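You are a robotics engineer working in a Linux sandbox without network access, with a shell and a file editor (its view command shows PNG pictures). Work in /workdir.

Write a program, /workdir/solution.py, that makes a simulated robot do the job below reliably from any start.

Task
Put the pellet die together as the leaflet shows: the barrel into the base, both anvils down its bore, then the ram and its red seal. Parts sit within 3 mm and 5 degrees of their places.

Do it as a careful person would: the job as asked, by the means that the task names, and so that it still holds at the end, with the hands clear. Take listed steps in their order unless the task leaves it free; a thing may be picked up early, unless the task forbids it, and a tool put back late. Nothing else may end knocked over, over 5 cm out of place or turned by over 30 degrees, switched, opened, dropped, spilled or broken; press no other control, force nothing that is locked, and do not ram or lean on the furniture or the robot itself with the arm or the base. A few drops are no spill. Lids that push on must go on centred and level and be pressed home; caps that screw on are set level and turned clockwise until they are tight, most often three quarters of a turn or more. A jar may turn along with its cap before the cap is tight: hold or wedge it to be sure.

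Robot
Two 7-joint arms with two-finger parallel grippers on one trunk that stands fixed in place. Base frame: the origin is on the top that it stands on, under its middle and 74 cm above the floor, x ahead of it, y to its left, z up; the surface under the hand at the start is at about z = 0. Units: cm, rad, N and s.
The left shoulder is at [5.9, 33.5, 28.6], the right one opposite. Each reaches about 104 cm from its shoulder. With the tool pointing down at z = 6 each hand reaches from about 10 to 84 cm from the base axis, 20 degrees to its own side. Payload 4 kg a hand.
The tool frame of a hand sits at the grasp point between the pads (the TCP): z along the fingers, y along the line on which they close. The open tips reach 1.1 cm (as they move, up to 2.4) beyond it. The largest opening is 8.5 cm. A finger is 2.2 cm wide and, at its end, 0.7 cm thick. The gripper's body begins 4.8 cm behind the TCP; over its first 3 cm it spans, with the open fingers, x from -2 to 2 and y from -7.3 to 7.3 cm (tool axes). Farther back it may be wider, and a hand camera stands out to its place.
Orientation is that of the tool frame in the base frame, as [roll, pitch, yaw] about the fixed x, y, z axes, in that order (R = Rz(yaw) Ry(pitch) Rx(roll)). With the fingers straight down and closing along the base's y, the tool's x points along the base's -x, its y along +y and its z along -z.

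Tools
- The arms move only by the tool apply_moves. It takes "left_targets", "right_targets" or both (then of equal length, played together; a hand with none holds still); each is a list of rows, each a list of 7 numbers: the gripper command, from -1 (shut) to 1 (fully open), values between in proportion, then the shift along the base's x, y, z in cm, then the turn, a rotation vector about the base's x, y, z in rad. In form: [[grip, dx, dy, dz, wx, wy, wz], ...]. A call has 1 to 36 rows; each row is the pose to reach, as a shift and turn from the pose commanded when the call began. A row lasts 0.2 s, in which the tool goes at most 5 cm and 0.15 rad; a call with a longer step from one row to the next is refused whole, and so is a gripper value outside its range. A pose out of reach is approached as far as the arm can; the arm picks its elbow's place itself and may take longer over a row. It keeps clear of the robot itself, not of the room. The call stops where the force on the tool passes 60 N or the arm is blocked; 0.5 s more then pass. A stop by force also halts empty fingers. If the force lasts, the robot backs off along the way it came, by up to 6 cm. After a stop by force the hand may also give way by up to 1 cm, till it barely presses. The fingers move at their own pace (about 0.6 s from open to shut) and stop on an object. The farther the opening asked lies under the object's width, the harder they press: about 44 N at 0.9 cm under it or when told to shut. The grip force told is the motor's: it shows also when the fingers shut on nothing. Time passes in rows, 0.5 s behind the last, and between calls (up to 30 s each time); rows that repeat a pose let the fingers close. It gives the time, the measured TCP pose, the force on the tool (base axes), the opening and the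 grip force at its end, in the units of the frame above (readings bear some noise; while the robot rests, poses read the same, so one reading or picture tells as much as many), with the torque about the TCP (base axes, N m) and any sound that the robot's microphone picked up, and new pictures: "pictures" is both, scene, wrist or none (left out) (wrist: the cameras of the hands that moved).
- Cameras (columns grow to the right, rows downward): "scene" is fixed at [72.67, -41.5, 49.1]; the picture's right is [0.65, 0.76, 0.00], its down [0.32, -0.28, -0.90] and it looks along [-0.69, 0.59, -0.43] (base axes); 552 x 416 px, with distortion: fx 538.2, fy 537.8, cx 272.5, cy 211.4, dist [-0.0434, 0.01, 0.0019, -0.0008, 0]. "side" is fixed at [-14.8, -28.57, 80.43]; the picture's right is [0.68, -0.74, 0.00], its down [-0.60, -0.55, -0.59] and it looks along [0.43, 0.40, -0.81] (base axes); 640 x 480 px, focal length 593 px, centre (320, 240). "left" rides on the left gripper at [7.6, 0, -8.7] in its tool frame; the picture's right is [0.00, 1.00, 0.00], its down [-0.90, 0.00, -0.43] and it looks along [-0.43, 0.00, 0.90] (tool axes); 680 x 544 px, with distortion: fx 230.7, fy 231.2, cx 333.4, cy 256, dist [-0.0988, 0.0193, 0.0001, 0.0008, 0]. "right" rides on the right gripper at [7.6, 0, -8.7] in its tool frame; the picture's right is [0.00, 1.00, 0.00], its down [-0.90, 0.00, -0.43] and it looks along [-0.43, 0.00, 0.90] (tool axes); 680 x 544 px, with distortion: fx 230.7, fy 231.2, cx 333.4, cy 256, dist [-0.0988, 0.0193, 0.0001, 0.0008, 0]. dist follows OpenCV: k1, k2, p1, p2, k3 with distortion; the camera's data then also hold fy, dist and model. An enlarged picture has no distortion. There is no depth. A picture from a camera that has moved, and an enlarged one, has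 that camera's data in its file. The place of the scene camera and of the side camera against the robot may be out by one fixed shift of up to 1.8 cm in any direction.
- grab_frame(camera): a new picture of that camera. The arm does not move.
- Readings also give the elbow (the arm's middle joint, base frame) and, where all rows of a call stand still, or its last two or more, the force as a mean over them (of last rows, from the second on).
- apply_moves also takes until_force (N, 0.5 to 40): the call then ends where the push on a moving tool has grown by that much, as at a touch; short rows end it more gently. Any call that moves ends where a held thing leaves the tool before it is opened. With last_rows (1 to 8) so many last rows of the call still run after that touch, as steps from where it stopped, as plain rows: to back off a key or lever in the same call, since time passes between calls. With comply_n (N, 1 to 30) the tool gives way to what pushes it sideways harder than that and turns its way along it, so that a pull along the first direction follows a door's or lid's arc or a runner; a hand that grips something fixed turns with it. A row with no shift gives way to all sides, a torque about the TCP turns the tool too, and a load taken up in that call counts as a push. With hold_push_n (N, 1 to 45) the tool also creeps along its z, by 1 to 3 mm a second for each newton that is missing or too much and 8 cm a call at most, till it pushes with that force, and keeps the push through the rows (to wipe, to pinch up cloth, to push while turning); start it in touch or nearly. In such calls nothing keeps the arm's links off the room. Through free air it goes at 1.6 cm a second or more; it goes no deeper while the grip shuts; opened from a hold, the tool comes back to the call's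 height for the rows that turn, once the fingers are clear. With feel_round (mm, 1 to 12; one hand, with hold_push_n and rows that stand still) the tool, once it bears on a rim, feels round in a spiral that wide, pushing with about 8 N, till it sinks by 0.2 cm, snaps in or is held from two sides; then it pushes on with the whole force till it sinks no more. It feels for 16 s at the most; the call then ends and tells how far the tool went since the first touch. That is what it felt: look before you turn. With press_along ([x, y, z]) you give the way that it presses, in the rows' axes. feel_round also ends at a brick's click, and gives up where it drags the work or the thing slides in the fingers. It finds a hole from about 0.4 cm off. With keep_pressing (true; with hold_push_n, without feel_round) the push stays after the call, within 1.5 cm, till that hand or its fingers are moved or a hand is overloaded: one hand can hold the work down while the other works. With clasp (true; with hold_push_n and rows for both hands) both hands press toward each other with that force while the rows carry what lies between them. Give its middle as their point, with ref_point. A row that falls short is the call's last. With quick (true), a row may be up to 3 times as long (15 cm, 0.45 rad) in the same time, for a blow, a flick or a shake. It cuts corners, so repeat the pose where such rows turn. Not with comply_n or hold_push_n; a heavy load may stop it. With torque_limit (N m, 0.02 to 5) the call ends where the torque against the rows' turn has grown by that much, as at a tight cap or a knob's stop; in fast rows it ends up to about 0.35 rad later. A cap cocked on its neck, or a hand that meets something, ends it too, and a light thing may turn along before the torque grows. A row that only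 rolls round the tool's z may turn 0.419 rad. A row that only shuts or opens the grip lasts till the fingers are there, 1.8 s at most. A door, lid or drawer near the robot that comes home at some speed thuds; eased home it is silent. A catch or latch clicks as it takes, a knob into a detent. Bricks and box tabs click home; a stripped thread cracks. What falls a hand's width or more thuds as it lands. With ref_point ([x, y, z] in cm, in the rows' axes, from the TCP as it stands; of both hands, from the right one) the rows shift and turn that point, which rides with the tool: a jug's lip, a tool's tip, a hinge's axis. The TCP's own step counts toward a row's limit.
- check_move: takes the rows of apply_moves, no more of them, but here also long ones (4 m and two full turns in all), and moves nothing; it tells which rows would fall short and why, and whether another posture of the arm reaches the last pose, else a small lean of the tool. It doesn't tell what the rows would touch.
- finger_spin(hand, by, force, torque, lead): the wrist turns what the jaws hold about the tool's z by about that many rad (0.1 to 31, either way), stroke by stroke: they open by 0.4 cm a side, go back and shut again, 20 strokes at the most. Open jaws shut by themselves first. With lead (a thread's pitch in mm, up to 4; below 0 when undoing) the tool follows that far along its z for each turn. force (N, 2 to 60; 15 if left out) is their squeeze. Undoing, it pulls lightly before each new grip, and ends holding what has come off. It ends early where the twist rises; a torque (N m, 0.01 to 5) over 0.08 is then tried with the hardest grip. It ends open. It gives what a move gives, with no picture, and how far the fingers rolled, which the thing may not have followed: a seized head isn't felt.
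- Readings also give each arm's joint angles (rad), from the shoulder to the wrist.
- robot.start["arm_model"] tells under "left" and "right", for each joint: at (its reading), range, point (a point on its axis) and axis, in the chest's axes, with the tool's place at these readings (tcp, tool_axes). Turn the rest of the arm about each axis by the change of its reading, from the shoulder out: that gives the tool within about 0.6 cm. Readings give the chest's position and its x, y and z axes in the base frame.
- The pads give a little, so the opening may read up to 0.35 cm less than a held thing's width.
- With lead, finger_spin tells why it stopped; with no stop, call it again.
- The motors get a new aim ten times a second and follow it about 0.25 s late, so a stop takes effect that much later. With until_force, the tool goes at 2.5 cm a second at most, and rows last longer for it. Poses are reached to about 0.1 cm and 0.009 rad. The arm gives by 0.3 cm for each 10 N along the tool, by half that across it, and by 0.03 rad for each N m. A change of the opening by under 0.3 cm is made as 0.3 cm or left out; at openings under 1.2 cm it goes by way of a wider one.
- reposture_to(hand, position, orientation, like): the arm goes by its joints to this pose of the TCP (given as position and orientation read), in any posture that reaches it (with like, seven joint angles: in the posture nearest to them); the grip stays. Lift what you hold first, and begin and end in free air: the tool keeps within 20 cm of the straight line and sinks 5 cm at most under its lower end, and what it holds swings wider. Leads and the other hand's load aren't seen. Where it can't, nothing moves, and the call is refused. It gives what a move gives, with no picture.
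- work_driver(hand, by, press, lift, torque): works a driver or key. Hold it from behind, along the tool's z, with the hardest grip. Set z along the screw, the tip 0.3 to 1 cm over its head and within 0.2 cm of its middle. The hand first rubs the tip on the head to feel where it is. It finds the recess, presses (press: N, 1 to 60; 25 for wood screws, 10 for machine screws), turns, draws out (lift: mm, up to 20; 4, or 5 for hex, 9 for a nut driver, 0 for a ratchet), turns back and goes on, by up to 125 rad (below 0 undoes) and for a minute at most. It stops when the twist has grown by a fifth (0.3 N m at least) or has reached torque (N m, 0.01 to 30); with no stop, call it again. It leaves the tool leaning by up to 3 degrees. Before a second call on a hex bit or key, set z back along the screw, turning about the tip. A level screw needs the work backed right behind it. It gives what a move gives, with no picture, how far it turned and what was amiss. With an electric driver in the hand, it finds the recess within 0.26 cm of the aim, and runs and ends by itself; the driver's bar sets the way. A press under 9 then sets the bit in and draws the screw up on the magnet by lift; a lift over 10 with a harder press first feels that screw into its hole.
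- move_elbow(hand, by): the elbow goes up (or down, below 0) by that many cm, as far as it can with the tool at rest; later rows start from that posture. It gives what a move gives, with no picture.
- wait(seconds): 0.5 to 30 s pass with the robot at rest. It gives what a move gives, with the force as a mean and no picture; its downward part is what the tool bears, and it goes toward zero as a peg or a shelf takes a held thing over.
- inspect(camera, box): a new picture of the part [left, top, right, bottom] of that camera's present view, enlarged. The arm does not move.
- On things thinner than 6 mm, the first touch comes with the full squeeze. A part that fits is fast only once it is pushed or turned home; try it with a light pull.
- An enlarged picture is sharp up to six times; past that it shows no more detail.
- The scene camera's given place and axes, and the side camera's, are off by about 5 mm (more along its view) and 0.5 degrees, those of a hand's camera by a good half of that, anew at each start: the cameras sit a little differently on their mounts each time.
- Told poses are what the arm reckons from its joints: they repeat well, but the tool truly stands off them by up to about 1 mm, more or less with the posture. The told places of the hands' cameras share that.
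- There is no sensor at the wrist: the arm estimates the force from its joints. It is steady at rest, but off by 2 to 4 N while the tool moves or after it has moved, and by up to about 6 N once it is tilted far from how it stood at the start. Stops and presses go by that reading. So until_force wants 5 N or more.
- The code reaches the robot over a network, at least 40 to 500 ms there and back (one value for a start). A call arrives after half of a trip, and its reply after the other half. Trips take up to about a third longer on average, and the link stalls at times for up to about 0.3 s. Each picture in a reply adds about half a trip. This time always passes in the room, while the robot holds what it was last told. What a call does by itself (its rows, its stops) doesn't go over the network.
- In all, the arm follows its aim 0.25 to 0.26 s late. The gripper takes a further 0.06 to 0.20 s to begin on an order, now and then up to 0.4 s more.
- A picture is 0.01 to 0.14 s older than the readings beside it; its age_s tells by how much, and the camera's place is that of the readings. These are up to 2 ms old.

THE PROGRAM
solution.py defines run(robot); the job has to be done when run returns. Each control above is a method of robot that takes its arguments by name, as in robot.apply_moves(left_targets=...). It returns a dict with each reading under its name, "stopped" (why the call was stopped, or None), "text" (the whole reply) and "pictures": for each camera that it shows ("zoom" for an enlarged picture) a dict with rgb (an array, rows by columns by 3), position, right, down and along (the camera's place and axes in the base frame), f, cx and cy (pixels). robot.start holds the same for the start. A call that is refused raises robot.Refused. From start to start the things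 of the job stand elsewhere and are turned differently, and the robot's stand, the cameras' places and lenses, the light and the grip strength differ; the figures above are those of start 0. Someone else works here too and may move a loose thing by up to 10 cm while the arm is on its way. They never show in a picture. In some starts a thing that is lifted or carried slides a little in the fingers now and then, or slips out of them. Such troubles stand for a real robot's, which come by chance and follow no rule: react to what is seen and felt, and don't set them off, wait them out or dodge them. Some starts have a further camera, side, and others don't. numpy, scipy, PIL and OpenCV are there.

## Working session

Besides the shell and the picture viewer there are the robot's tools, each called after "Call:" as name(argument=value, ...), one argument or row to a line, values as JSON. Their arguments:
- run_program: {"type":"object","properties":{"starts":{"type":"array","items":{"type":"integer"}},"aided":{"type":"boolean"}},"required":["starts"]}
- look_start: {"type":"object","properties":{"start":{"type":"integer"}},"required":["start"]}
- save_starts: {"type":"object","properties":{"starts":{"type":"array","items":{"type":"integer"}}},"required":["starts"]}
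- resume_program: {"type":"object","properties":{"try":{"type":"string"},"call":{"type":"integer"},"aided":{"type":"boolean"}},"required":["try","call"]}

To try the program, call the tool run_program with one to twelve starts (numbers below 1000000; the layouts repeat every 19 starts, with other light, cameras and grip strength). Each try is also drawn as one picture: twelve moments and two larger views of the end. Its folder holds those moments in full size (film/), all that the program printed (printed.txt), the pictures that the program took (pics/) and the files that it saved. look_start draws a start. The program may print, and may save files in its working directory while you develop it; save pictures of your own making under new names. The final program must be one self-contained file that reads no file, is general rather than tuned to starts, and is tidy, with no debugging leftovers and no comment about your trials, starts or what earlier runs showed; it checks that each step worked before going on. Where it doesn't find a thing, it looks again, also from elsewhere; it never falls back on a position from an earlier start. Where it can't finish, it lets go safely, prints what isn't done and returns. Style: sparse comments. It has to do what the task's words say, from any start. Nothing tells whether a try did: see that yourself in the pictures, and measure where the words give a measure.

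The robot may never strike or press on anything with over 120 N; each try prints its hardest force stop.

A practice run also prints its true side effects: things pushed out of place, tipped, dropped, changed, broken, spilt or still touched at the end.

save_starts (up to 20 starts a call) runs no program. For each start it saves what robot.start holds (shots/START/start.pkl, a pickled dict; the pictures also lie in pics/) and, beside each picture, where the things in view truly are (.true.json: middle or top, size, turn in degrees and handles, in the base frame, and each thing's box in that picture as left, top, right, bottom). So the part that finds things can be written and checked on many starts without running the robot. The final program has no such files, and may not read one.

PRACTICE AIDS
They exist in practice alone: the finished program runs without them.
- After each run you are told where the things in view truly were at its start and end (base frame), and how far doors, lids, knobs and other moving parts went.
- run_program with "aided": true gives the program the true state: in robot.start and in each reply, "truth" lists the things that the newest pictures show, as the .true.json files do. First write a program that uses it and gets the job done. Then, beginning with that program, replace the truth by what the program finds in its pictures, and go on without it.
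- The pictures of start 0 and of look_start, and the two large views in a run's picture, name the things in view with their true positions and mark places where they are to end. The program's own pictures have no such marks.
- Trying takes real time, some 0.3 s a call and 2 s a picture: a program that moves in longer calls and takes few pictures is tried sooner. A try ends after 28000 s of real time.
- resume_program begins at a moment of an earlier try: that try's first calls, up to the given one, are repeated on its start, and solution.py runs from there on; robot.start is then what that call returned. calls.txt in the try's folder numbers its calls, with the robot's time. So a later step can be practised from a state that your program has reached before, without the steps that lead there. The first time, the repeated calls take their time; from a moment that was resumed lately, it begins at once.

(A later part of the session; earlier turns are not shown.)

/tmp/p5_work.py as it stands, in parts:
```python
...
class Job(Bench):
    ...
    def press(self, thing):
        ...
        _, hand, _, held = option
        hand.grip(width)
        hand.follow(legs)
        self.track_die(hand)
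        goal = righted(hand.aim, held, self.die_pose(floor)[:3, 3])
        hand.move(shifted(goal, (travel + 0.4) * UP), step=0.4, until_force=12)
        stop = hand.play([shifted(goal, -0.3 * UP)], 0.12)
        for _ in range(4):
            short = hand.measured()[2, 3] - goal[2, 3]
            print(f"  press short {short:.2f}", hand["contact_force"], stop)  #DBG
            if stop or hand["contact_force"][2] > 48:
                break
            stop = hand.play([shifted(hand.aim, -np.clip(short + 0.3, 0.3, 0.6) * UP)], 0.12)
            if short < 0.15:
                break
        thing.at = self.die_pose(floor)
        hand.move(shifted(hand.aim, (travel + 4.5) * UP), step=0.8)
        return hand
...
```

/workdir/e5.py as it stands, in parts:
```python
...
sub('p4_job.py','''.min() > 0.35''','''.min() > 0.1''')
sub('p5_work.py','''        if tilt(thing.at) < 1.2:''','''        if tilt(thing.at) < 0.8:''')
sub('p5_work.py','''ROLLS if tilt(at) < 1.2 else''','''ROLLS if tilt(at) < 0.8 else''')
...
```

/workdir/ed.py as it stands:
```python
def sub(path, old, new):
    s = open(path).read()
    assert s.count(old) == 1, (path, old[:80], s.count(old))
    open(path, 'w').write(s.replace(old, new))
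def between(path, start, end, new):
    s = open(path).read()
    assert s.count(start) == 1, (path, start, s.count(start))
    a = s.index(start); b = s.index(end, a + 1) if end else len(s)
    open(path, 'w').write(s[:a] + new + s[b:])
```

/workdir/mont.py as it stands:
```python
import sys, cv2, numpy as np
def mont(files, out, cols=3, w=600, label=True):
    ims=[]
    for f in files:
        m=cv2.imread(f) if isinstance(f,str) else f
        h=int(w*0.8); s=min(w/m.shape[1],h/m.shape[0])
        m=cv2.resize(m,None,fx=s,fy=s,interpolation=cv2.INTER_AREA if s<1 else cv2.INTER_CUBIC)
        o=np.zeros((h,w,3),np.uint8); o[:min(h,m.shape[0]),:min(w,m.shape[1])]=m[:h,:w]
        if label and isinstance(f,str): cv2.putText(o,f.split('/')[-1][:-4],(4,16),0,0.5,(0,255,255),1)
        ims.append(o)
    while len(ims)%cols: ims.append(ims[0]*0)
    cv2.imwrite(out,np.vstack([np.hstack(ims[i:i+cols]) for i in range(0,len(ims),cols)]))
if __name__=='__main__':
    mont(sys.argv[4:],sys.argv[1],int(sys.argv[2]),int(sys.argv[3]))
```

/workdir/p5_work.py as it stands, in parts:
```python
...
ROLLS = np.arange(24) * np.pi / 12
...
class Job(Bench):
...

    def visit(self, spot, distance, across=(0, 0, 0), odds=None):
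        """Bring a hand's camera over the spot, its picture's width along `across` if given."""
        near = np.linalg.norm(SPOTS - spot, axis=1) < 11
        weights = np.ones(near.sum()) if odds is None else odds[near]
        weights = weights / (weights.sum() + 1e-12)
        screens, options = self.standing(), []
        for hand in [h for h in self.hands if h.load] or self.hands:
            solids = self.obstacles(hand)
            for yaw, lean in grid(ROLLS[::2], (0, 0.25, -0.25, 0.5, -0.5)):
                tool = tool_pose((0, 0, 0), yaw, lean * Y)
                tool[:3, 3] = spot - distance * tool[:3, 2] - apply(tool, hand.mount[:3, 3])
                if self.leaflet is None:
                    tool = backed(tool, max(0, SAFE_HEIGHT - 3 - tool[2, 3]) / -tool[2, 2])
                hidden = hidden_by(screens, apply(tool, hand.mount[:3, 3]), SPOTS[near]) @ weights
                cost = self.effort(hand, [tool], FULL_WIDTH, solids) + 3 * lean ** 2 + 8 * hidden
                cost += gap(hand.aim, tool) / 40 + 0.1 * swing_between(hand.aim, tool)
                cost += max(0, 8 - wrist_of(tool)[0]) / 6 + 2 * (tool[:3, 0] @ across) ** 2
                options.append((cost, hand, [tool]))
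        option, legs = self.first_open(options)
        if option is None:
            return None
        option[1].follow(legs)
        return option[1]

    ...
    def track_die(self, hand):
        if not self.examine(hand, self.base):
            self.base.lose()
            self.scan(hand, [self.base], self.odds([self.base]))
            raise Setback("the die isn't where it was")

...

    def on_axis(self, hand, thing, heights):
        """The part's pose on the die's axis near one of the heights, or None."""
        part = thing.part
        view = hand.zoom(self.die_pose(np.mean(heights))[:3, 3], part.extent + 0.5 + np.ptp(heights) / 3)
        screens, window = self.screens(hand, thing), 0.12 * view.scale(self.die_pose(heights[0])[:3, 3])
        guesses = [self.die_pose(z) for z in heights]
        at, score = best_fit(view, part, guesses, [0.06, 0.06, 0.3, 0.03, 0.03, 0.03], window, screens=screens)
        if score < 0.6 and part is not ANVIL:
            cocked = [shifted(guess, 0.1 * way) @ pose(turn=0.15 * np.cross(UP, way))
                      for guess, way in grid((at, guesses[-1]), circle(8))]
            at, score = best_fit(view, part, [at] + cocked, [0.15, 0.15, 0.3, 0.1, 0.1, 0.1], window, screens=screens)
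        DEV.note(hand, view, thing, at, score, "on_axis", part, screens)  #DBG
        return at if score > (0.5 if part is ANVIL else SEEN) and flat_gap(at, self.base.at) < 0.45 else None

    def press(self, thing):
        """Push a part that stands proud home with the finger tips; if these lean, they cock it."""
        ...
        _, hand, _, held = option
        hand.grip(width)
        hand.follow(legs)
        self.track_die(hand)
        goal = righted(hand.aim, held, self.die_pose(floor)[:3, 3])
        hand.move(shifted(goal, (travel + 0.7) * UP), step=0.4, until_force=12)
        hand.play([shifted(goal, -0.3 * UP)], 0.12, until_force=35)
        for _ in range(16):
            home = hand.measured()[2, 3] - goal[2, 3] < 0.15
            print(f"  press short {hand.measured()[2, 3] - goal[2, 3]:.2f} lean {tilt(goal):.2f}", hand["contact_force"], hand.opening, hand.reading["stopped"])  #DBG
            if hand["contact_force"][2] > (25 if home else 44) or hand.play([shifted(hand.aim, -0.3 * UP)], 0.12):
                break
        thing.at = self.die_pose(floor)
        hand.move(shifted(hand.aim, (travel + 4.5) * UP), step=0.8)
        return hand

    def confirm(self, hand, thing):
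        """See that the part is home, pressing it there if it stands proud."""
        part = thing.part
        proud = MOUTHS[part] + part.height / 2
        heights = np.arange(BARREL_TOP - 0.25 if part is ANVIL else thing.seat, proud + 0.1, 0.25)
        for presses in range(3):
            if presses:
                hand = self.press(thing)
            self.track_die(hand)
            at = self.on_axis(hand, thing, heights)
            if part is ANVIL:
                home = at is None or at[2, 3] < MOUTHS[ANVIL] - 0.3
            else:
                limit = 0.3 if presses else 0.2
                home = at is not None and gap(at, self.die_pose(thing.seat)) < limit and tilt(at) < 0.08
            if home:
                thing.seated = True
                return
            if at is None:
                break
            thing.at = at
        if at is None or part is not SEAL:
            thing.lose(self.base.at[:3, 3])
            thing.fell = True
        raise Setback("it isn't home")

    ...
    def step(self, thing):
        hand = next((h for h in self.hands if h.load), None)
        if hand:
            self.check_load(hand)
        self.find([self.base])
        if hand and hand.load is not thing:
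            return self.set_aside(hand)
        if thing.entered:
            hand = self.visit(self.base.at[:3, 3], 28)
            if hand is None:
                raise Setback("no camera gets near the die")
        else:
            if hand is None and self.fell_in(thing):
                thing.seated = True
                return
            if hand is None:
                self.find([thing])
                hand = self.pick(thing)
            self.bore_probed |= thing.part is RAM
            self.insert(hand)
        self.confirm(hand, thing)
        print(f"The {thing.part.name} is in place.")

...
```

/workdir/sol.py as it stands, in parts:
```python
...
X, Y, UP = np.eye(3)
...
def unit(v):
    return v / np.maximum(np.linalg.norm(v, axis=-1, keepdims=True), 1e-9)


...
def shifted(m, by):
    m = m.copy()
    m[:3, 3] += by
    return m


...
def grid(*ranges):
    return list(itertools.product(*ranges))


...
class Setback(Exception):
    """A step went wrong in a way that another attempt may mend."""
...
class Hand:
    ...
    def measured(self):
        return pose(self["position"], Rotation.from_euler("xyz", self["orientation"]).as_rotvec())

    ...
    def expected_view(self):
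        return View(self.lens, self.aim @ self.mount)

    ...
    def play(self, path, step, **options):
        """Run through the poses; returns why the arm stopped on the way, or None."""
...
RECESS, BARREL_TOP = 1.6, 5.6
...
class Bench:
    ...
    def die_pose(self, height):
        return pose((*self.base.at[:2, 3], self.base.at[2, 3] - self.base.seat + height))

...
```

```bash
cd /workdir; f(){ grep -v "holder (" runs/030_start$1/log.txt | awk -v a=$2 -v b=$3 '$1>=a && $1<=b' | cut -c1-190; echo ------; }; f 72 92 119; f 73 116 160; f 78 245 325
```

```text
 95  176s    [22] examine anvil l 0.63 [  4.36 -13.69   0.5 ] tilt 0.0 78px/cm  ERR [ 0.06 -0.09  0.  ] t180
 97  179s    [23] examine anvil l 0.60 [  4.35 -13.69   0.51] tilt 0.0 97px/cm  ERR [ 0.05 -0.09  0.01] t180
101  184s    [24] held anvil l 0.59 [  4.35 -13.74   2.55] tilt 0.8 104px/cm slid [-0.   -0.01  0.08] 0.0  ERR [ 0.05 -0.14  0.05] t180
106  192s    [25] examine base l 0.67 [21.8  23.59  1.18] tilt 0.0 55px/cm  ERR [ 0.15 -0.1  -0.02] t0
107  192s    [26] held anvil l 0.56 [21.79 23.73  7.73] tilt 0.7 104px/cm slid [ 0.02 -0.    0.02] 0.2  ERR [ 0.19 -0.07  0.03] t180
107  192s Trying the anvil again: it has shifted in the fingers.
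108  192s    [27] held anvil l 0.55 [21.8  23.72  7.74] tilt 0.3 104px/cm slid [0.01 0.   0.01] 0.0  ERR [ 0.2  -0.08  0.04] t180
114  199s    [28] held anvil l 0.50 [27.95 13.01  2.08] tilt 0.9 104px/cm slid [-0. -0. -0.] 0.1  ERR [ 0.15 -0.09  0.08] t180
116  202s   lower: None [-1.2  0.3  2.5]
117  202s    [29] held anvil l 0.59 [27.91 13.06  0.58] tilt 0.0 104px/cm slid [ 0.01 -0.    0.01] 0.0  ERR [ 0.21 -0.14  0.08] t180
117  202s   short 0.08 of entry 0.00
119  206s Trying the anvil again: it needs another grip.
------
116  225s Trying the anvil again: it slipped from the fingers.
116  225s   look 0 at [41. 10.  1.] for ['anvil']
121  230s     comb anvil [33.5 16.5  1.4] 0.30 fallen False
122  230s    [29] examine anvil r 0.20 [33.49 16.55  1.45] tilt 90.0 45px/cm  ERR [-19.01  -8.35   0.95] t0
123  230s     comb anvil [33.4 16.6  1.3] 0.30 fallen False
124  230s    [30] examine anvil r 0.25 [33.37 16.61  1.3 ] tilt 0.0 45px/cm  ERR [-19.13  -8.29   0.8 ] t0
125  230s     comb anvil [34.3 15.7  1.3] 0.31 fallen False
126  230s    [31] examine anvil r 0.25 [32.98 17.    1.3 ] tilt 0.0 46px/cm  ERR [-19.52  -7.9    0.8 ] t0
126  230s     comb anvil [33.4 16.6  1.3] 0.31 fallen False
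127  230s    [32] examine anvil r 0.25 [33.37 16.61  1.3 ] tilt 0.0 45px/cm  ERR [-19.13  -8.29   0.8 ] t0
128  230s     comb anvil [50.   2.1  6.2] 0.31 fallen False
129  230s    [33] examine anvil r 0.29 [50.17  1.56  5.8 ] tilt 90.0 48px/cm  ERR [-0.23  0.16  3.7 ] t0
130  230s     comb anvil [33.4 16.6  1.3] 0.34 fallen False
131  230s    [34] examine anvil r 0.25 [33.37 16.61  1.3 ] tilt 0.0 45px/cm  ERR [-19.13  -8.29   0.8 ] t0
132  230s     comb anvil [54.7  2.9  0.6] 0.35 fallen False
133  230s    [35] examine anvil r 0.36 [54.63  2.88  0.65] tilt 90.0 40px/cm  ERR [ 4.23  1.48 -1.45] t0
133  230s Trying the anvil again: no grip reaches it.
133  230s   look 0 at [55.  3.  1.] for ['anvil']
139  313s     comb anvil [31.6 18.6  1.3] 0.37 fallen False
140  313s    [36] examine anvil r 0.26 [31.63 18.59  1.3 ] tilt 0.0 35px/cm  ERR [-20.87  -6.31   0.8 ] t0
140  313s     comb anvil [32.5 17.6  1.3] 0.35 fallen False
141  313s    [37] examine anvil r 0.26 [31.68 18.56  1.3 ] tilt 0.0 35px/cm  ERR [-20.82  -6.34   0.8 ] t0
144  313s     comb anvil [32.6 17.6  1.3] 0.36 fallen False
145  313s    [38] examine anvil r 0.26 [33.47 16.73  1.3 ] tilt 0.0 35px/cm  ERR [-19.03  -8.17   0.8 ] t0
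145  313s     comb anvil [33.4 16.7  1.3] 0.34 fallen False
146  313s    [39] examine anvil r 0.26 [33.41 16.8   1.3 ] tilt 0.0 36px/cm  ERR [-19.09  -8.1    0.8 ] t0
146  313s     comb anvil [52.2  3.9  3.1] 0.34 fallen True
147  313s    [40] examine anvil r 0.20 [52.35  3.85  3.06] tilt 88.7 48px/cm  ERR [1.95 2.45 0.96] t0
147  313s   look 1 at [71. 12.  1.] for ['anvil']
152  416s     comb anvil [52.5 24.9  0.5] 0.70 fallen False
153  416s    [41] examine anvil r 0.64 [52.54 24.96  0.5 ] tilt 0.0 39px/cm  ERR [ 0.04  0.06 -0.  ] t0
157  434s   pick anvil with left cost 1.9 tilt 0.00 lean 0.00 open 3.0 twist -0.1 at [52.5 25.   0.5] t0
------
245  503s   press short -0.94 lean 0.06 [0.3 0.7 1.1] 0.0 None
246  504s   press short -1.19 lean 0.06 [0.3 0.8 1.1] 0.0 None
247  506s   press short -1.49 lean 0.06 [0.2 0.6 0.8] 0.0 None
248  507s   press short -1.84 lean 0.06 [0.2 0.4 0.9] 0.0 None
249  508s   press short -2.17 lean 0.06 [ 0.5 -0.1  1.1] 0.0 None
250  510s   press short -2.42 lean 0.06 [ 0.3 -0.1  1.1] 0.0 None
251  511s   press short -2.74 lean 0.06 [ 0.7 -0.2 -0.2] 0.0 None
252  513s   press short -2.89 lean 0.06 [ 0.8 -0.3  0.5] 0.0 None
253  515s   press short -3.22 lean 0.06 [ 1.  -0.3  0.1] 0.0 None
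254  516s   press short -3.42 lean 0.06 [0.4 0.2 0.1] 0.0 None
255  517s   press short -3.67 lean 0.06 [0.4 0.4 0.5] 0.0 None
256  519s   press short -3.83 lean 0.06 [-0.1  0.6  4.2] 0.0 None
257  520s   press short -3.83 lean 0.06 [-3.6  2.8 15.2] 0.0 None
258  522s   press short -3.83 lean 0.06 [-3.9  3.3 17.8] 0.0 None
260  526s Trying the ram again: the left arm stopped short: out of reach.
264  533s    [60] examine base l 0.74 [19.47 19.72  1.21] tilt 0.0 50px/cm  ERR [0.06 0.13 0.01] t0
265  533s    [61] on_axis ram l 0.80 [19.48 19.72  6.76] tilt 0.4 61px/cm  ERR [4.78 5.62 6.06] t90
272  552s    [62] examine base r 0.67 [19.4  19.34  1.21] tilt 0.0 55px/cm  ERR [-0.01 -0.26  0.01] t0
274  557s   press short -0.28 lean 0.00 [ 0.4  1.3 -0.1] 0.0 None
275  559s   press short -0.62 lean 0.00 [ 0.1  1.4 -0.6] 0.0 None
276  560s   press short -0.97 lean 0.00 [ 1.   1.1 -0.7] 0.0 None
277  562s   press short -1.21 lean 0.00 [ 0.3  3.  -0.4] 0.0 None
278  563s   press short -1.47 lean 0.00 [ 1.2  2.2 -1.5] 0.0 None
279  565s   press short -1.81 lean 0.00 [ 0.3  2.4 -0.4] 0.0 None
280  566s   press short -2.07 lean 0.00 [ 0.2  3.6 -0.6] 0.0 None
281  568s   press short -2.41 lean 0.00 [1.1 2.3 0.1] 0.0 None
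282  569s   press short -2.73 lean 0.00 [0.1 1.3 0.6] 0.0 None
283  570s   press short -2.95 lean 0.00 [0.9 0.9 1.2] 0.0 None
284  572s   press short -3.30 lean 0.00 [0.1 1.5 0.9] 0.0 None
285  573s   press short -3.61 lean 0.00 [0.4 2.4 1. ] 0.0 None
286  575s   press short -3.87 lean 0.00 [-0.6  1.7  0.7] 0.0 None
287  576s   press short -3.87 lean 0.00 [-0.9  0.   5.8] 0.0 None
288  578s   press short -3.87 lean 0.00 [-1.6 -2.1 11.2] 0.0 None
289  579s   press short -3.87 lean 0.00 [-1.9 -4.3 16.6] 0.0 None
292  582s    [63] examine base r 0.70 [19.43 19.34  1.19] tilt 0.0 55px/cm  ERR [ 0.02 -0.26 -0.01] t0
293  582s    [64] on_axis ram r 0.00 [19.42 19.32  6.49] tilt 0.2 61px/cm  ERR [4.72 5.22 5.79] t90
293  582s Trying the ram again: it isn't home.
293  582s   look 0 at [19. 17.  1.] for ['ram']
301  589s     comb ram [14.4 14.1  0.6] 0.53 fallen True
302  589s    [65] examine ram r 0.62 [14.64 13.82  0.65] tilt 89.9 44px/cm  ERR [-0.06 -0.28 -0.05] t90
303  589s   pick ram with right cost 8.7 tilt 0.00 lean 1.57 open 3.0 twist -0.9 at [14.6 13.8  0.7] t90
308  632s    [66] examine ram r 0.68 [14.67 13.89  0.65] tilt 89.8 71px/cm  ERR [-0.03 -0.21 -0.05] t90
310  637s    [67] examine ram r 0.67 [14.66 13.9   0.67] tilt 89.8 72px/cm  ERR [-0.04 -0.2  -0.03] t90
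320  658s Trying the ram again: it needs another grip.
325  671s   pick ram with left cost 8.4 tilt 0.87 lean 0.70 open 3.0 twist 2.3 at [31.7 15.5  0.7] t90
------
```

```bash
cd /workdir && f(){ grep -v "holder (" runs/030_start$1/log.txt | awk -v a=$2 -v b=$3 '$1>=a && $1<=b' | cut -c1-190; echo ------; }; f 76 160 200; f 77 185 215; f 75 141 160; f 78 20 75
```

```text
162  306s    [43] examine base l 0.63 [16.8  12.65  1.21] tilt 0.0 55px/cm  ERR [ 0.01 -0.15  0.01] t0
163  306s    [44] on_axis ram l 0.74 [16.8  12.63  6.48] tilt 0.1 62px/cm  ERR [-0.   -0.07 -0.02] t0
163  306s The ram is in place.
164  306s   pick seal with left cost 4.1 tilt 0.24 lean 0.45 open 4.2 twist -0.3 at [16.6 -1.1  1.2] t37
169  316s    [45] examine seal l 0.76 [16.47 -1.2   1.17] tilt 35.5 81px/cm  ERR [-0.03 -0.    0.07] t36
171  320s    [46] examine seal l 0.71 [16.43 -1.21  1.17] tilt 35.5 104px/cm  ERR [-0.07 -0.01  0.07] t36
175  326s    [47] held seal l 0.64 [16.49 -1.25  3.21] tilt 35.8 111px/cm slid [0.01 0.   0.05] 0.1  ERR [-0.01 -0.05  0.11] t35
181  335s    [48] held seal l 0.75 [24.88  5.6   2.07] tilt 0.0 111px/cm slid [-0.  0. -0.] 0.0  ERR [-0.02 -0.2   0.07] t1
183  340s   lower: None [-0.7  2.7  2.1]
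184  340s    [49] held seal l 0.73 [24.85  5.6   0.58] tilt 0.6 111px/cm slid [-0. -0. -0.] 0.7  ERR [-0.05 -0.2   0.08] t0
184  340s   short 0.08 of entry 0.00
186  345s Trying the seal again: it needs another grip.
187  345s   pick seal with left cost 1.3 tilt 0.01 lean 0.00 open 4.2 twist -0.3 at [24.8  5.6  0.6] t1
191  352s    [50] examine seal l 0.80 [24.84  5.72  0.52] tilt 0.0 79px/cm  ERR [-0.06 -0.08  0.02] t0
193  356s    [51] examine seal l 0.75 [24.83  5.72  0.54] tilt 0.0 101px/cm  ERR [-0.07 -0.08  0.04] t0
197  362s    [52] held seal l 0.80 [24.88  5.71  2.52] tilt 0.7 108px/cm slid [ 0.02  0.   -0.  ] 0.6  ERR [-0.02 -0.09  0.02] t0
------
185  310s    [48] on_axis ram l 0.65 [15.3  12.86  6.47] tilt 0.2 62px/cm  ERR [-0.1  -0.14 -0.03] t0
185  310s The ram is in place.
189  323s   pick seal with right cost 1.8 tilt 0.00 lean 0.00 open 4.2 twist -0.0 at [21.4 -5.   1.3] t0
195  334s    [49] examine seal r 0.87 [21.26 -4.85  1.32] tilt 0.0 78px/cm  ERR [-0.14  0.05  0.02] t0
197  337s    [50] examine seal r 0.84 [21.26 -4.8   1.34] tilt 0.0 97px/cm  ERR [-0.14  0.1   0.04] t0
199  341s   STOPPED stopped in row 2 (right hand): the held thing left the tool; the commanded pose is now the measured one
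201  343s Trying the seal again: the fingers missed it.
201  343s   look 0 at [21. -5.  1.] for ['seal']
205  348s     comb seal [21.4 -4.9  1.3] 0.85 fallen False
206  348s    [51] examine seal r 0.88 [21.36 -4.86  1.3 ] tilt 0.0 46px/cm  ERR [-0.04  0.04  0.  ] t0
207  348s   pick seal with right cost 1.3 tilt 0.00 lean 0.00 open 4.2 twist -0.0 at [21.4 -4.9  1.3] t0
211  361s    [52] examine seal r 0.85 [21.33 -4.86  1.31] tilt 0.0 78px/cm  ERR [-0.07  0.04  0.01] t0
213  364s    [53] examine seal r 0.83 [21.31 -4.82  1.33] tilt 0.0 97px/cm  ERR [-0.09  0.08  0.03] t0
------
141  257s Trying the anvil again: it needs another grip.
141  257s   no route
141  257s   retrace 39
147  278s   check: right hand would fall short: row 21, 22 (row 21: joint 4 at its end (1 is at the shoulder); short by 0.3 cm and 0.279 rad; another posture of the arm reaches the last pose
148  278s   check: right hand would fall short: row 24, 25 (row 24: joint 4 at its end (1 is at the shoulder); short by 0.1 cm and 0.227 rad; another posture of the arm reaches the last pose
149  278s   pick anvil with right cost 11.4 tilt 1.02 lean 0.55 open 2.0 twist 1.8 at [22.   0.9  0.7] t90
155  292s    [33] examine anvil r 0.57 [22.01  1.17  0.66] tilt 89.9 73px/cm  ERR [ 0.01  0.07 -0.04] t90
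155  292s Trying the anvil again: it lies otherwise than was thought.
156  292s   pick anvil with right cost 13.4 tilt 0.72 lean 0.85 open 2.0 twist 1.9 at [22.   1.2  0.7] t90
160  300s    [34] examine anvil r 0.54 [21.99  1.17  0.66] tilt 89.7 74px/cm  ERR [-0.01  0.07 -0.04] t90
------
 20   33s    [2] examine base r 0.61 [19.37 19.4   1.17] tilt 0.0 36px/cm  ERR [-0.04 -0.19 -0.03] t0
 20   33s     comb barrel [26.4 -3.2  2.4] 0.84 fallen False
 21   33s    [3] examine barrel r 0.71 [25.99 -3.01  2.8 ] tilt 0.0 39px/cm  ERR [-0.11 -0.11 -0.  ] t0
 22   33s     comb seal [13.  -5.2  0.5] 0.70 fallen False
 23   33s    [4] examine seal r 0.76 [13.02 -5.22  0.5 ] tilt 0.0 38px/cm  ERR [-0.18 -0.12  0.  ] t0
 23   33s     comb anvil [ 21.8 -15.    0.5] 0.66 fallen False
 24   33s    [5] examine anvil r 0.50 [ 21.82 -14.97   0.5 ] tilt 0.0 36px/cm  ERR [-0.18 -0.17  0.  ] t0
 24   33s     comb anvil [15.7  0.6  1.3] 0.31 fallen False
 25   33s    [6] examine anvil r 0.23 [15.68  0.52  1.3 ] tilt 0.0 39px/cm  ERR [ 9.28 13.12  0.8 ] t0
 28   33s     comb anvil [15.5 -0.8  1.3] 0.39 fallen False
 29   33s    [7] examine anvil r 0.23 [15.68 -0.75  1.3 ] tilt 0.0 39px/cm  ERR [ 9.28 11.85  0.8 ] t0
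 29   33s     comb anvil [15.7 -2.1  1.3] 0.31 fallen False
 30   33s    [8] examine anvil r 0.23 [15.67 -2.13  1.3 ] tilt 0.0 39px/cm  ERR [ 9.27 10.47  0.8 ] t0
 32   33s   look 0 at [21. -0.  1.] for ['anvil']
 38   87s     comb anvil [15.7  2.5  1.3] 0.32 fallen False
 39   87s    [9] examine anvil r 0.21 [15.66  1.19  1.3 ] tilt 0.0 46px/cm  ERR [ 9.26 13.79  0.8 ] t0
 39   87s     comb anvil [15.6  0.6  1.3] 0.30 fallen False
 40   87s    [10] examine anvil r 0.21 [15.66  1.19  1.3 ] tilt 0.0 46px/cm  ERR [ 9.26 13.79  0.8 ] t0
 41   87s     comb anvil [15.6 -2.   1.3] 0.33 fallen False
 42   87s    [11] examine anvil r 0.23 [15.66 -0.74  1.3 ] tilt 0.0 46px/cm  ERR [ 9.26 11.86  0.8 ] t0
 42   87s     comb anvil [15.6  0.6  1.3] 0.32 fallen False
 43   87s    [12] examine anvil r 0.21 [15.66  1.19  1.3 ] tilt 0.0 46px/cm  ERR [ 9.26 13.79  0.8 ] t0
 45   87s   look 1 at [4. 9. 1.] for ['anvil']
 50  125s     comb anvil [15.2 -1.7  1.3] 0.39 fallen False
 51  125s    [13] examine anvil r 0.24 [15.17 -1.76  1.3 ] tilt 0.0 40px/cm  ERR [ 8.77 10.84  0.8 ] t0
 51  125s     comb anvil [15.2 -3.9  1.3] 0.31 fallen False
 52  125s    [14] examine anvil r 0.24 [15.16 -1.75  1.3 ] tilt 0.0 39px/cm  ERR [ 8.76 10.85  0.8 ] t0
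 54  125s     comb anvil [15.2  0.8  1.3] 0.39 fallen False
 55  125s    [15] examine anvil r 0.24 [15.18  1.38  1.3 ] tilt 0.0 40px/cm  ERR [ 8.78 13.98  0.8 ] t0
 55  125s     comb anvil [15.2  2.7  1.3] 0.31 fallen False
 56  125s    [16] examine anvil r 0.24 [15.18  1.39  1.3 ] tilt 0.0 40px/cm  ERR [ 8.78 13.99  0.8 ] t0
 56  125s   look 2 at [31. -4.  1.] for ['anvil']
 64  168s     comb anvil [16.1  1.   1.3] 0.33 fallen False
 65  168s    [17] examine anvil r 0.22 [16.11  0.98  1.3 ] tilt 0.0 40px/cm  ERR [ 9.71 13.58  0.8 ] t0
 65  168s     comb anvil [16.  -2.3  1.3] 0.31 fallen False
 66  168s    [18] examine anvil r 0.22 [15.96 -2.26  1.3 ] tilt 0.0 40px/cm  ERR [-6.04 12.54  0.8 ] t0
 67  168s   pick barrel with right cost 0.2 tilt 0.00 lean 0.00 open 5.6 twist -0.5 at [26.  -3.   2.8] t0
 72  199s    [19] examine barrel r 0.79 [26.03 -3.05  2.81] tilt 0.0 74px/cm  ERR [-0.07 -0.15  0.01] t0
 74  204s    [20] examine barrel r 0.82 [26.04 -3.05  2.83] tilt 0.0 75px/cm  ERR [-0.06 -0.15  0.03] t0
------
```

```bash
cd /workdir && grep -v "holder (" runs/030_start78/log.txt | awk '$1>=190 && $1<=245' | cut -c1-190; P=runs/030_start78/dbg; python3 mont.py v/a.jpg 4 400 $P/05{5,6,7,8,9}.jpg $P/06{0,1,4}.jpg
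```

```text
191  405s    [52] examine ram r 0.90 [23.4  -6.86  3.7 ] tilt 0.0 72px/cm  ERR [-0.1  -0.06  0.  ] t0
195  410s    [53] held ram r 0.48 [23.35 -6.8   7.72] tilt 0.6 78px/cm slid [ 0.05 -0.   -0.04] 0.0  ERR [-0.15 -0.1   0.02] t0
198  413s DROP ram near [20. 12. 14.]
198  417s   STOPPED stopped: the held thing left the tool
198  417s Trying the ram again: the right arm stopped short: stopped: the held thing left the tool.
199  419s Trying the ram again: it slipped from the fingers.
203  423s    [54] examine base r 0.73 [19.36 19.43  1.21] tilt 0.0 51px/cm  ERR [-0.05 -0.17  0.01] t0
204  423s    [55] on_axis ram r 0.83 [19.36 19.42  6.79] tilt 0.2 61px/cm  ERR [4.66 5.32 6.09] t90
209  430s    [56] examine base r 0.68 [19.37 19.41  1.18] tilt 0.0 55px/cm  ERR [-0.05 -0.18 -0.02] t0
211  436s   press short -0.29 lean 0.01 [-0.8  0.5  0.7] 0.0 None
212  437s   press short -0.58 lean 0.01 [-1.4  0.5 -0.1] 0.0 None
213  438s   press short -0.83 lean 0.01 [-1.5  0.6  1.6] 0.0 None
214  440s   press short -1.21 lean 0.01 [-0.1  0.7  0.2] 0.0 None
215  441s   press short -1.44 lean 0.01 [-1.3  0.5  0.6] 0.0 None
216  443s   press short -1.79 lean 0.01 [-1.1  2.   0.5] 0.0 None
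217  444s   press short -2.04 lean 0.01 [-1.1  2.1  1.1] 0.0 None
218  446s   press short -2.32 lean 0.01 [-1.2  1.4  1.8] 0.0 None
219  447s   press short -2.64 lean 0.01 [-0.1  1.1  1.7] 0.0 None
220  449s   press short -2.93 lean 0.01 [-0.2  1.1  0.9] 0.0 None
221  450s   press short -3.30 lean 0.01 [-0.3  0.7  0.5] 0.0 None
222  451s   press short -3.63 lean 0.01 [-0.5 -0.1  1.2] 0.0 None
223  453s   press short -3.85 lean 0.01 [-0.2  0.4  3.4] 0.0 None
224  454s   press short -3.85 lean 0.01 [-0.4 -1.4  8.1] 0.0 None
225  456s   press short -3.86 lean 0.01 [-0.8 -3.1 13.5] 0.0 None
226  457s   press short -3.86 lean 0.01 [-1.1 -5.2 18.5] 0.0 None
229  460s    [57] examine base r 0.68 [19.38 19.41  1.18] tilt 0.0 54px/cm  ERR [-0.03 -0.18 -0.02] t0
230  460s    [58] on_axis ram r 0.40 [19.46 19.53  8.49] tilt 7.1 69px/cm  ERR [4.76 5.43 7.79] t90
230  460s   no route
230  460s   no route
230  460s   no route
230  460s   no route
230  460s   no route
230  460s   no route
230  460s   no route
230  460s   no route
230  460s   no route
230  460s   no route
241  492s    [59] examine base l 0.61 [19.54 19.66  1.22] tilt 0.0 55px/cm  ERR [0.13 0.07 0.02] t0
243  500s   press short -0.32 lean 0.06 [-0.1 -0.2  1.7] 0.0 None
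244  501s   press short -0.64 lean 0.06 [0.  0.  1.5] 0.0 None
245  503s   press short -0.94 lean 0.06 [0.3 0.7 1.1] 0.0 None
```

View /workdir/v/a.jpg

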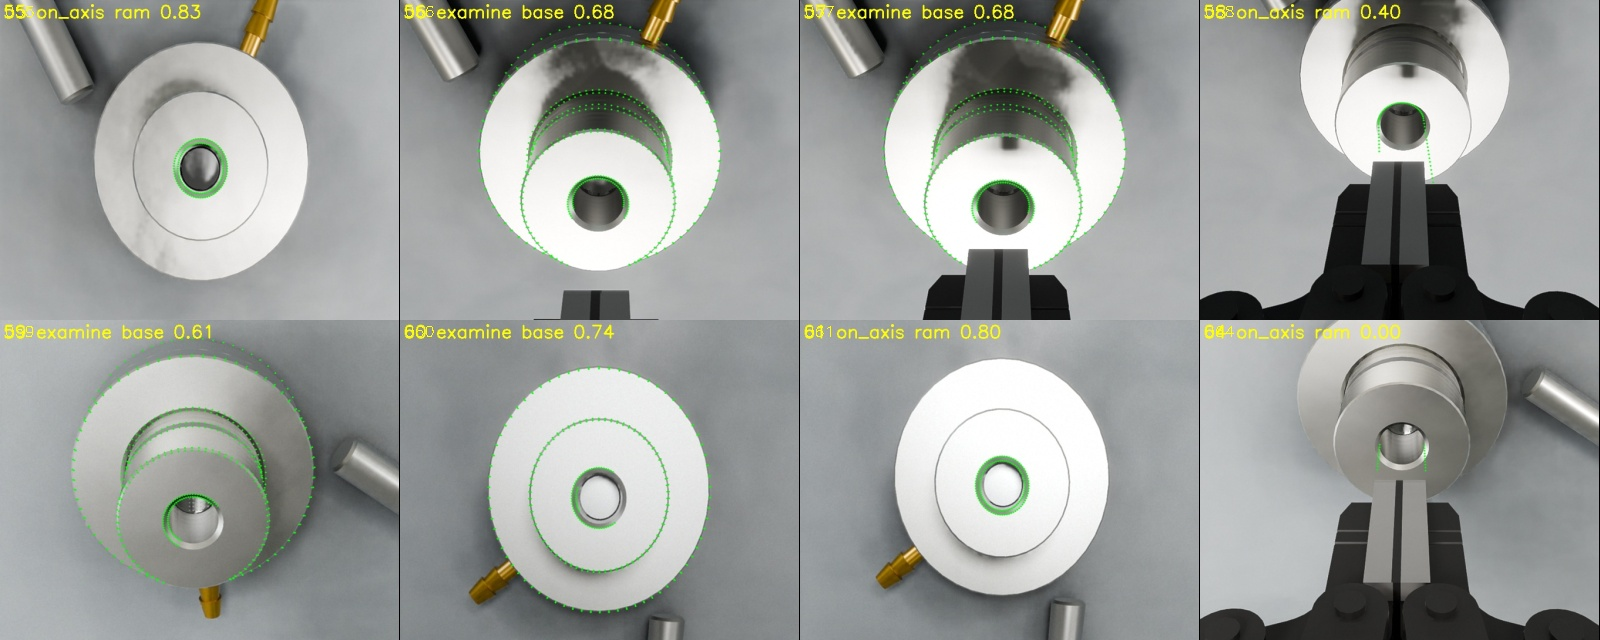

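```bash
cd /workdir && python3 - <<'E'
from ed import sub
P='p5_work.py'
sub(P,'''    def visit(self, spot, distance, across=(0, 0, 0), odds=None):''','''    def visit(self, spot, distance, across=(0, 0, 0), odds=None, leans=(0, 0.25, -0.25, 0.5, -0.5)):''')
sub(P,"grid(ROLLS[::2], (0, 0.25, -0.25, 0.5, -0.5))","grid(ROLLS[::2], leans)")
sub(P,'''    def on_axis(self, hand, thing, heights):''','''    def face_die(self, hand):
        """A hand that sees the die at a slant: from straight above, the bore's mouth looks like an end face."""
        top = self.die_pose(BARREL_TOP)[:3, 3]
        if hand is None or unit(hand.expected_view().eye - top)[2] > np.cos(0.22):
            hand = self.visit(top, 27, leans=(0.35, -0.35, 0.55, -0.55))
        if hand is None:
            raise Setback("no camera gets near the die")
        self.track_die(hand)
        return hand

    def on_axis(self, hand, thing, heights):''')
sub(P,'''            if presses:
                hand = self.press(thing)
            self.track_die(hand)
''','''            hand = self.face_die(self.press(thing) if presses else hand)
''')
sub(P,'''        if thing.entered:
            hand = self.visit(self.base.at[:3, 3], 28)
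            if hand is None:
                raise Setback("no camera gets near the die")
        else:
            if hand is None and self.fell_in''','''        if not thing.entered:
            if hand is None and self.fell_in''')
sub(P,'''            home = hand.measured()[2, 3] - goal[2, 3] < 0.15
''','''            short = hand.measured()[2, 3] - goal[2, 3]
''')
sub(P,'''            if hand["contact_force"][2] > (25 if home else 44) or hand.play([shifted(hand.aim, -0.3 * UP)], 0.12):
''','''            firm = hand["contact_force"][2] > (25 if short < 0.15 else 44)
            if firm or short < -0.6 or hand.play([shifted(hand.aim, -0.3 * UP)], 0.12):
''')
E
grep -n "def step" -A22 p5_work.py; grep -h "on_axis" runs/030_*/log.txt | awk '{print $5, $7}' | sort | uniq -c | awk '{printf "%s %s x%s; ", $2,$3,$1}'
```

```text
639:    def step(self, thing):
640-        hand = next((h for h in self.hands if h.load), None)
641-        if hand:
642-            self.check_load(hand)
643-        self.find([self.base])
644-        if hand and hand.load is not thing:
645-            return self.set_aside(hand)
646-        if not thing.entered:
647-            if hand is None and self.fell_in(thing):
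648-                thing.seated = True
649-                return
650-            if hand is None:
651-                self.find([thing])
652-                hand = self.pick(thing)
653-            self.bore_probed |= thing.part is RAM
654-            self.insert(hand)
655-        self.confirm(hand, thing)
656-        print(f"The {thing.part.name} is in place.")
657-
658-    def fell_in(self, thing):
659-        """Whether an anvil that was lost over the bore lies nowhere near; the ram's depth then tells for sure."""
660-        if thing.part is not ANVIL or self.bore_probed or thing.at is not None or thing.last is None:
661-            return False
anvil 0.17 x1; anvil 0.21 x2; anvil 0.22 x2; anvil 0.23 x3; anvil 0.24 x2; anvil 0.25 x1; anvil 0.26 x2; anvil 0.27 x1; anvil 0.28 x1; anvil 0.43 x1; barrel 0.76 x2; barrel 0.79 x1; barrel 0.80 x1; barrel 0.83 x1; barrel 0.84 x2; barrel 0.85 x1; ram 0.00 x1; ram 0.40 x1; ram 0.65 x2; ram 0.73 x1; ram 0.74 x1; ram 0.78 x1; ram 0.79 x1; ram 0.80 x1; ram 0.82 x1; ram 0.83 x1; ram 0.87 x1; seal 0.69 x1; seal 0.71 x1; seal 0.72 x1; seal 0.73 x1; seal 0.75 x2; seal 0.76 x3; seal 0.79 x3; seal 0.80 x2; seal 0.81 x1; seal 0.85 x1; 
```

```bash
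cd /workdir && cat build.sh && ./build.sh final && wc -l solution.py && awk 'length>120 {print FILENAME": "FNR": "length}' solution.py; grep -n "DBG\|DEV\|truth" solution.py | head; python3 -m pyflakes solution.py 2>&1 | head; python3 -c "import ast;ast.parse(open('solution.py').read())"
```

```text
#!/bin/bash
# build.sh dev [drops e.g. 0,1,3,4] | final
cd /workdir
if [ "$1" = final ]; then cat p[1-9]_*.py | grep -v '#DBG' > solution.py
else cat p[1-9]_*.py tail_dev.py | sed "s/^DROPS = .*/DROPS = [$2]/" > solution.py; fi
cat p[1-9]_*.py tail_dev.py > sol.py
python3 -c "import ast;ast.parse(open('solution.py').read())" && wc -l solution.py
1976 solution.py
1976 solution.py
solution.py: 1354: 121
python3.13: No module named pyflakes
```

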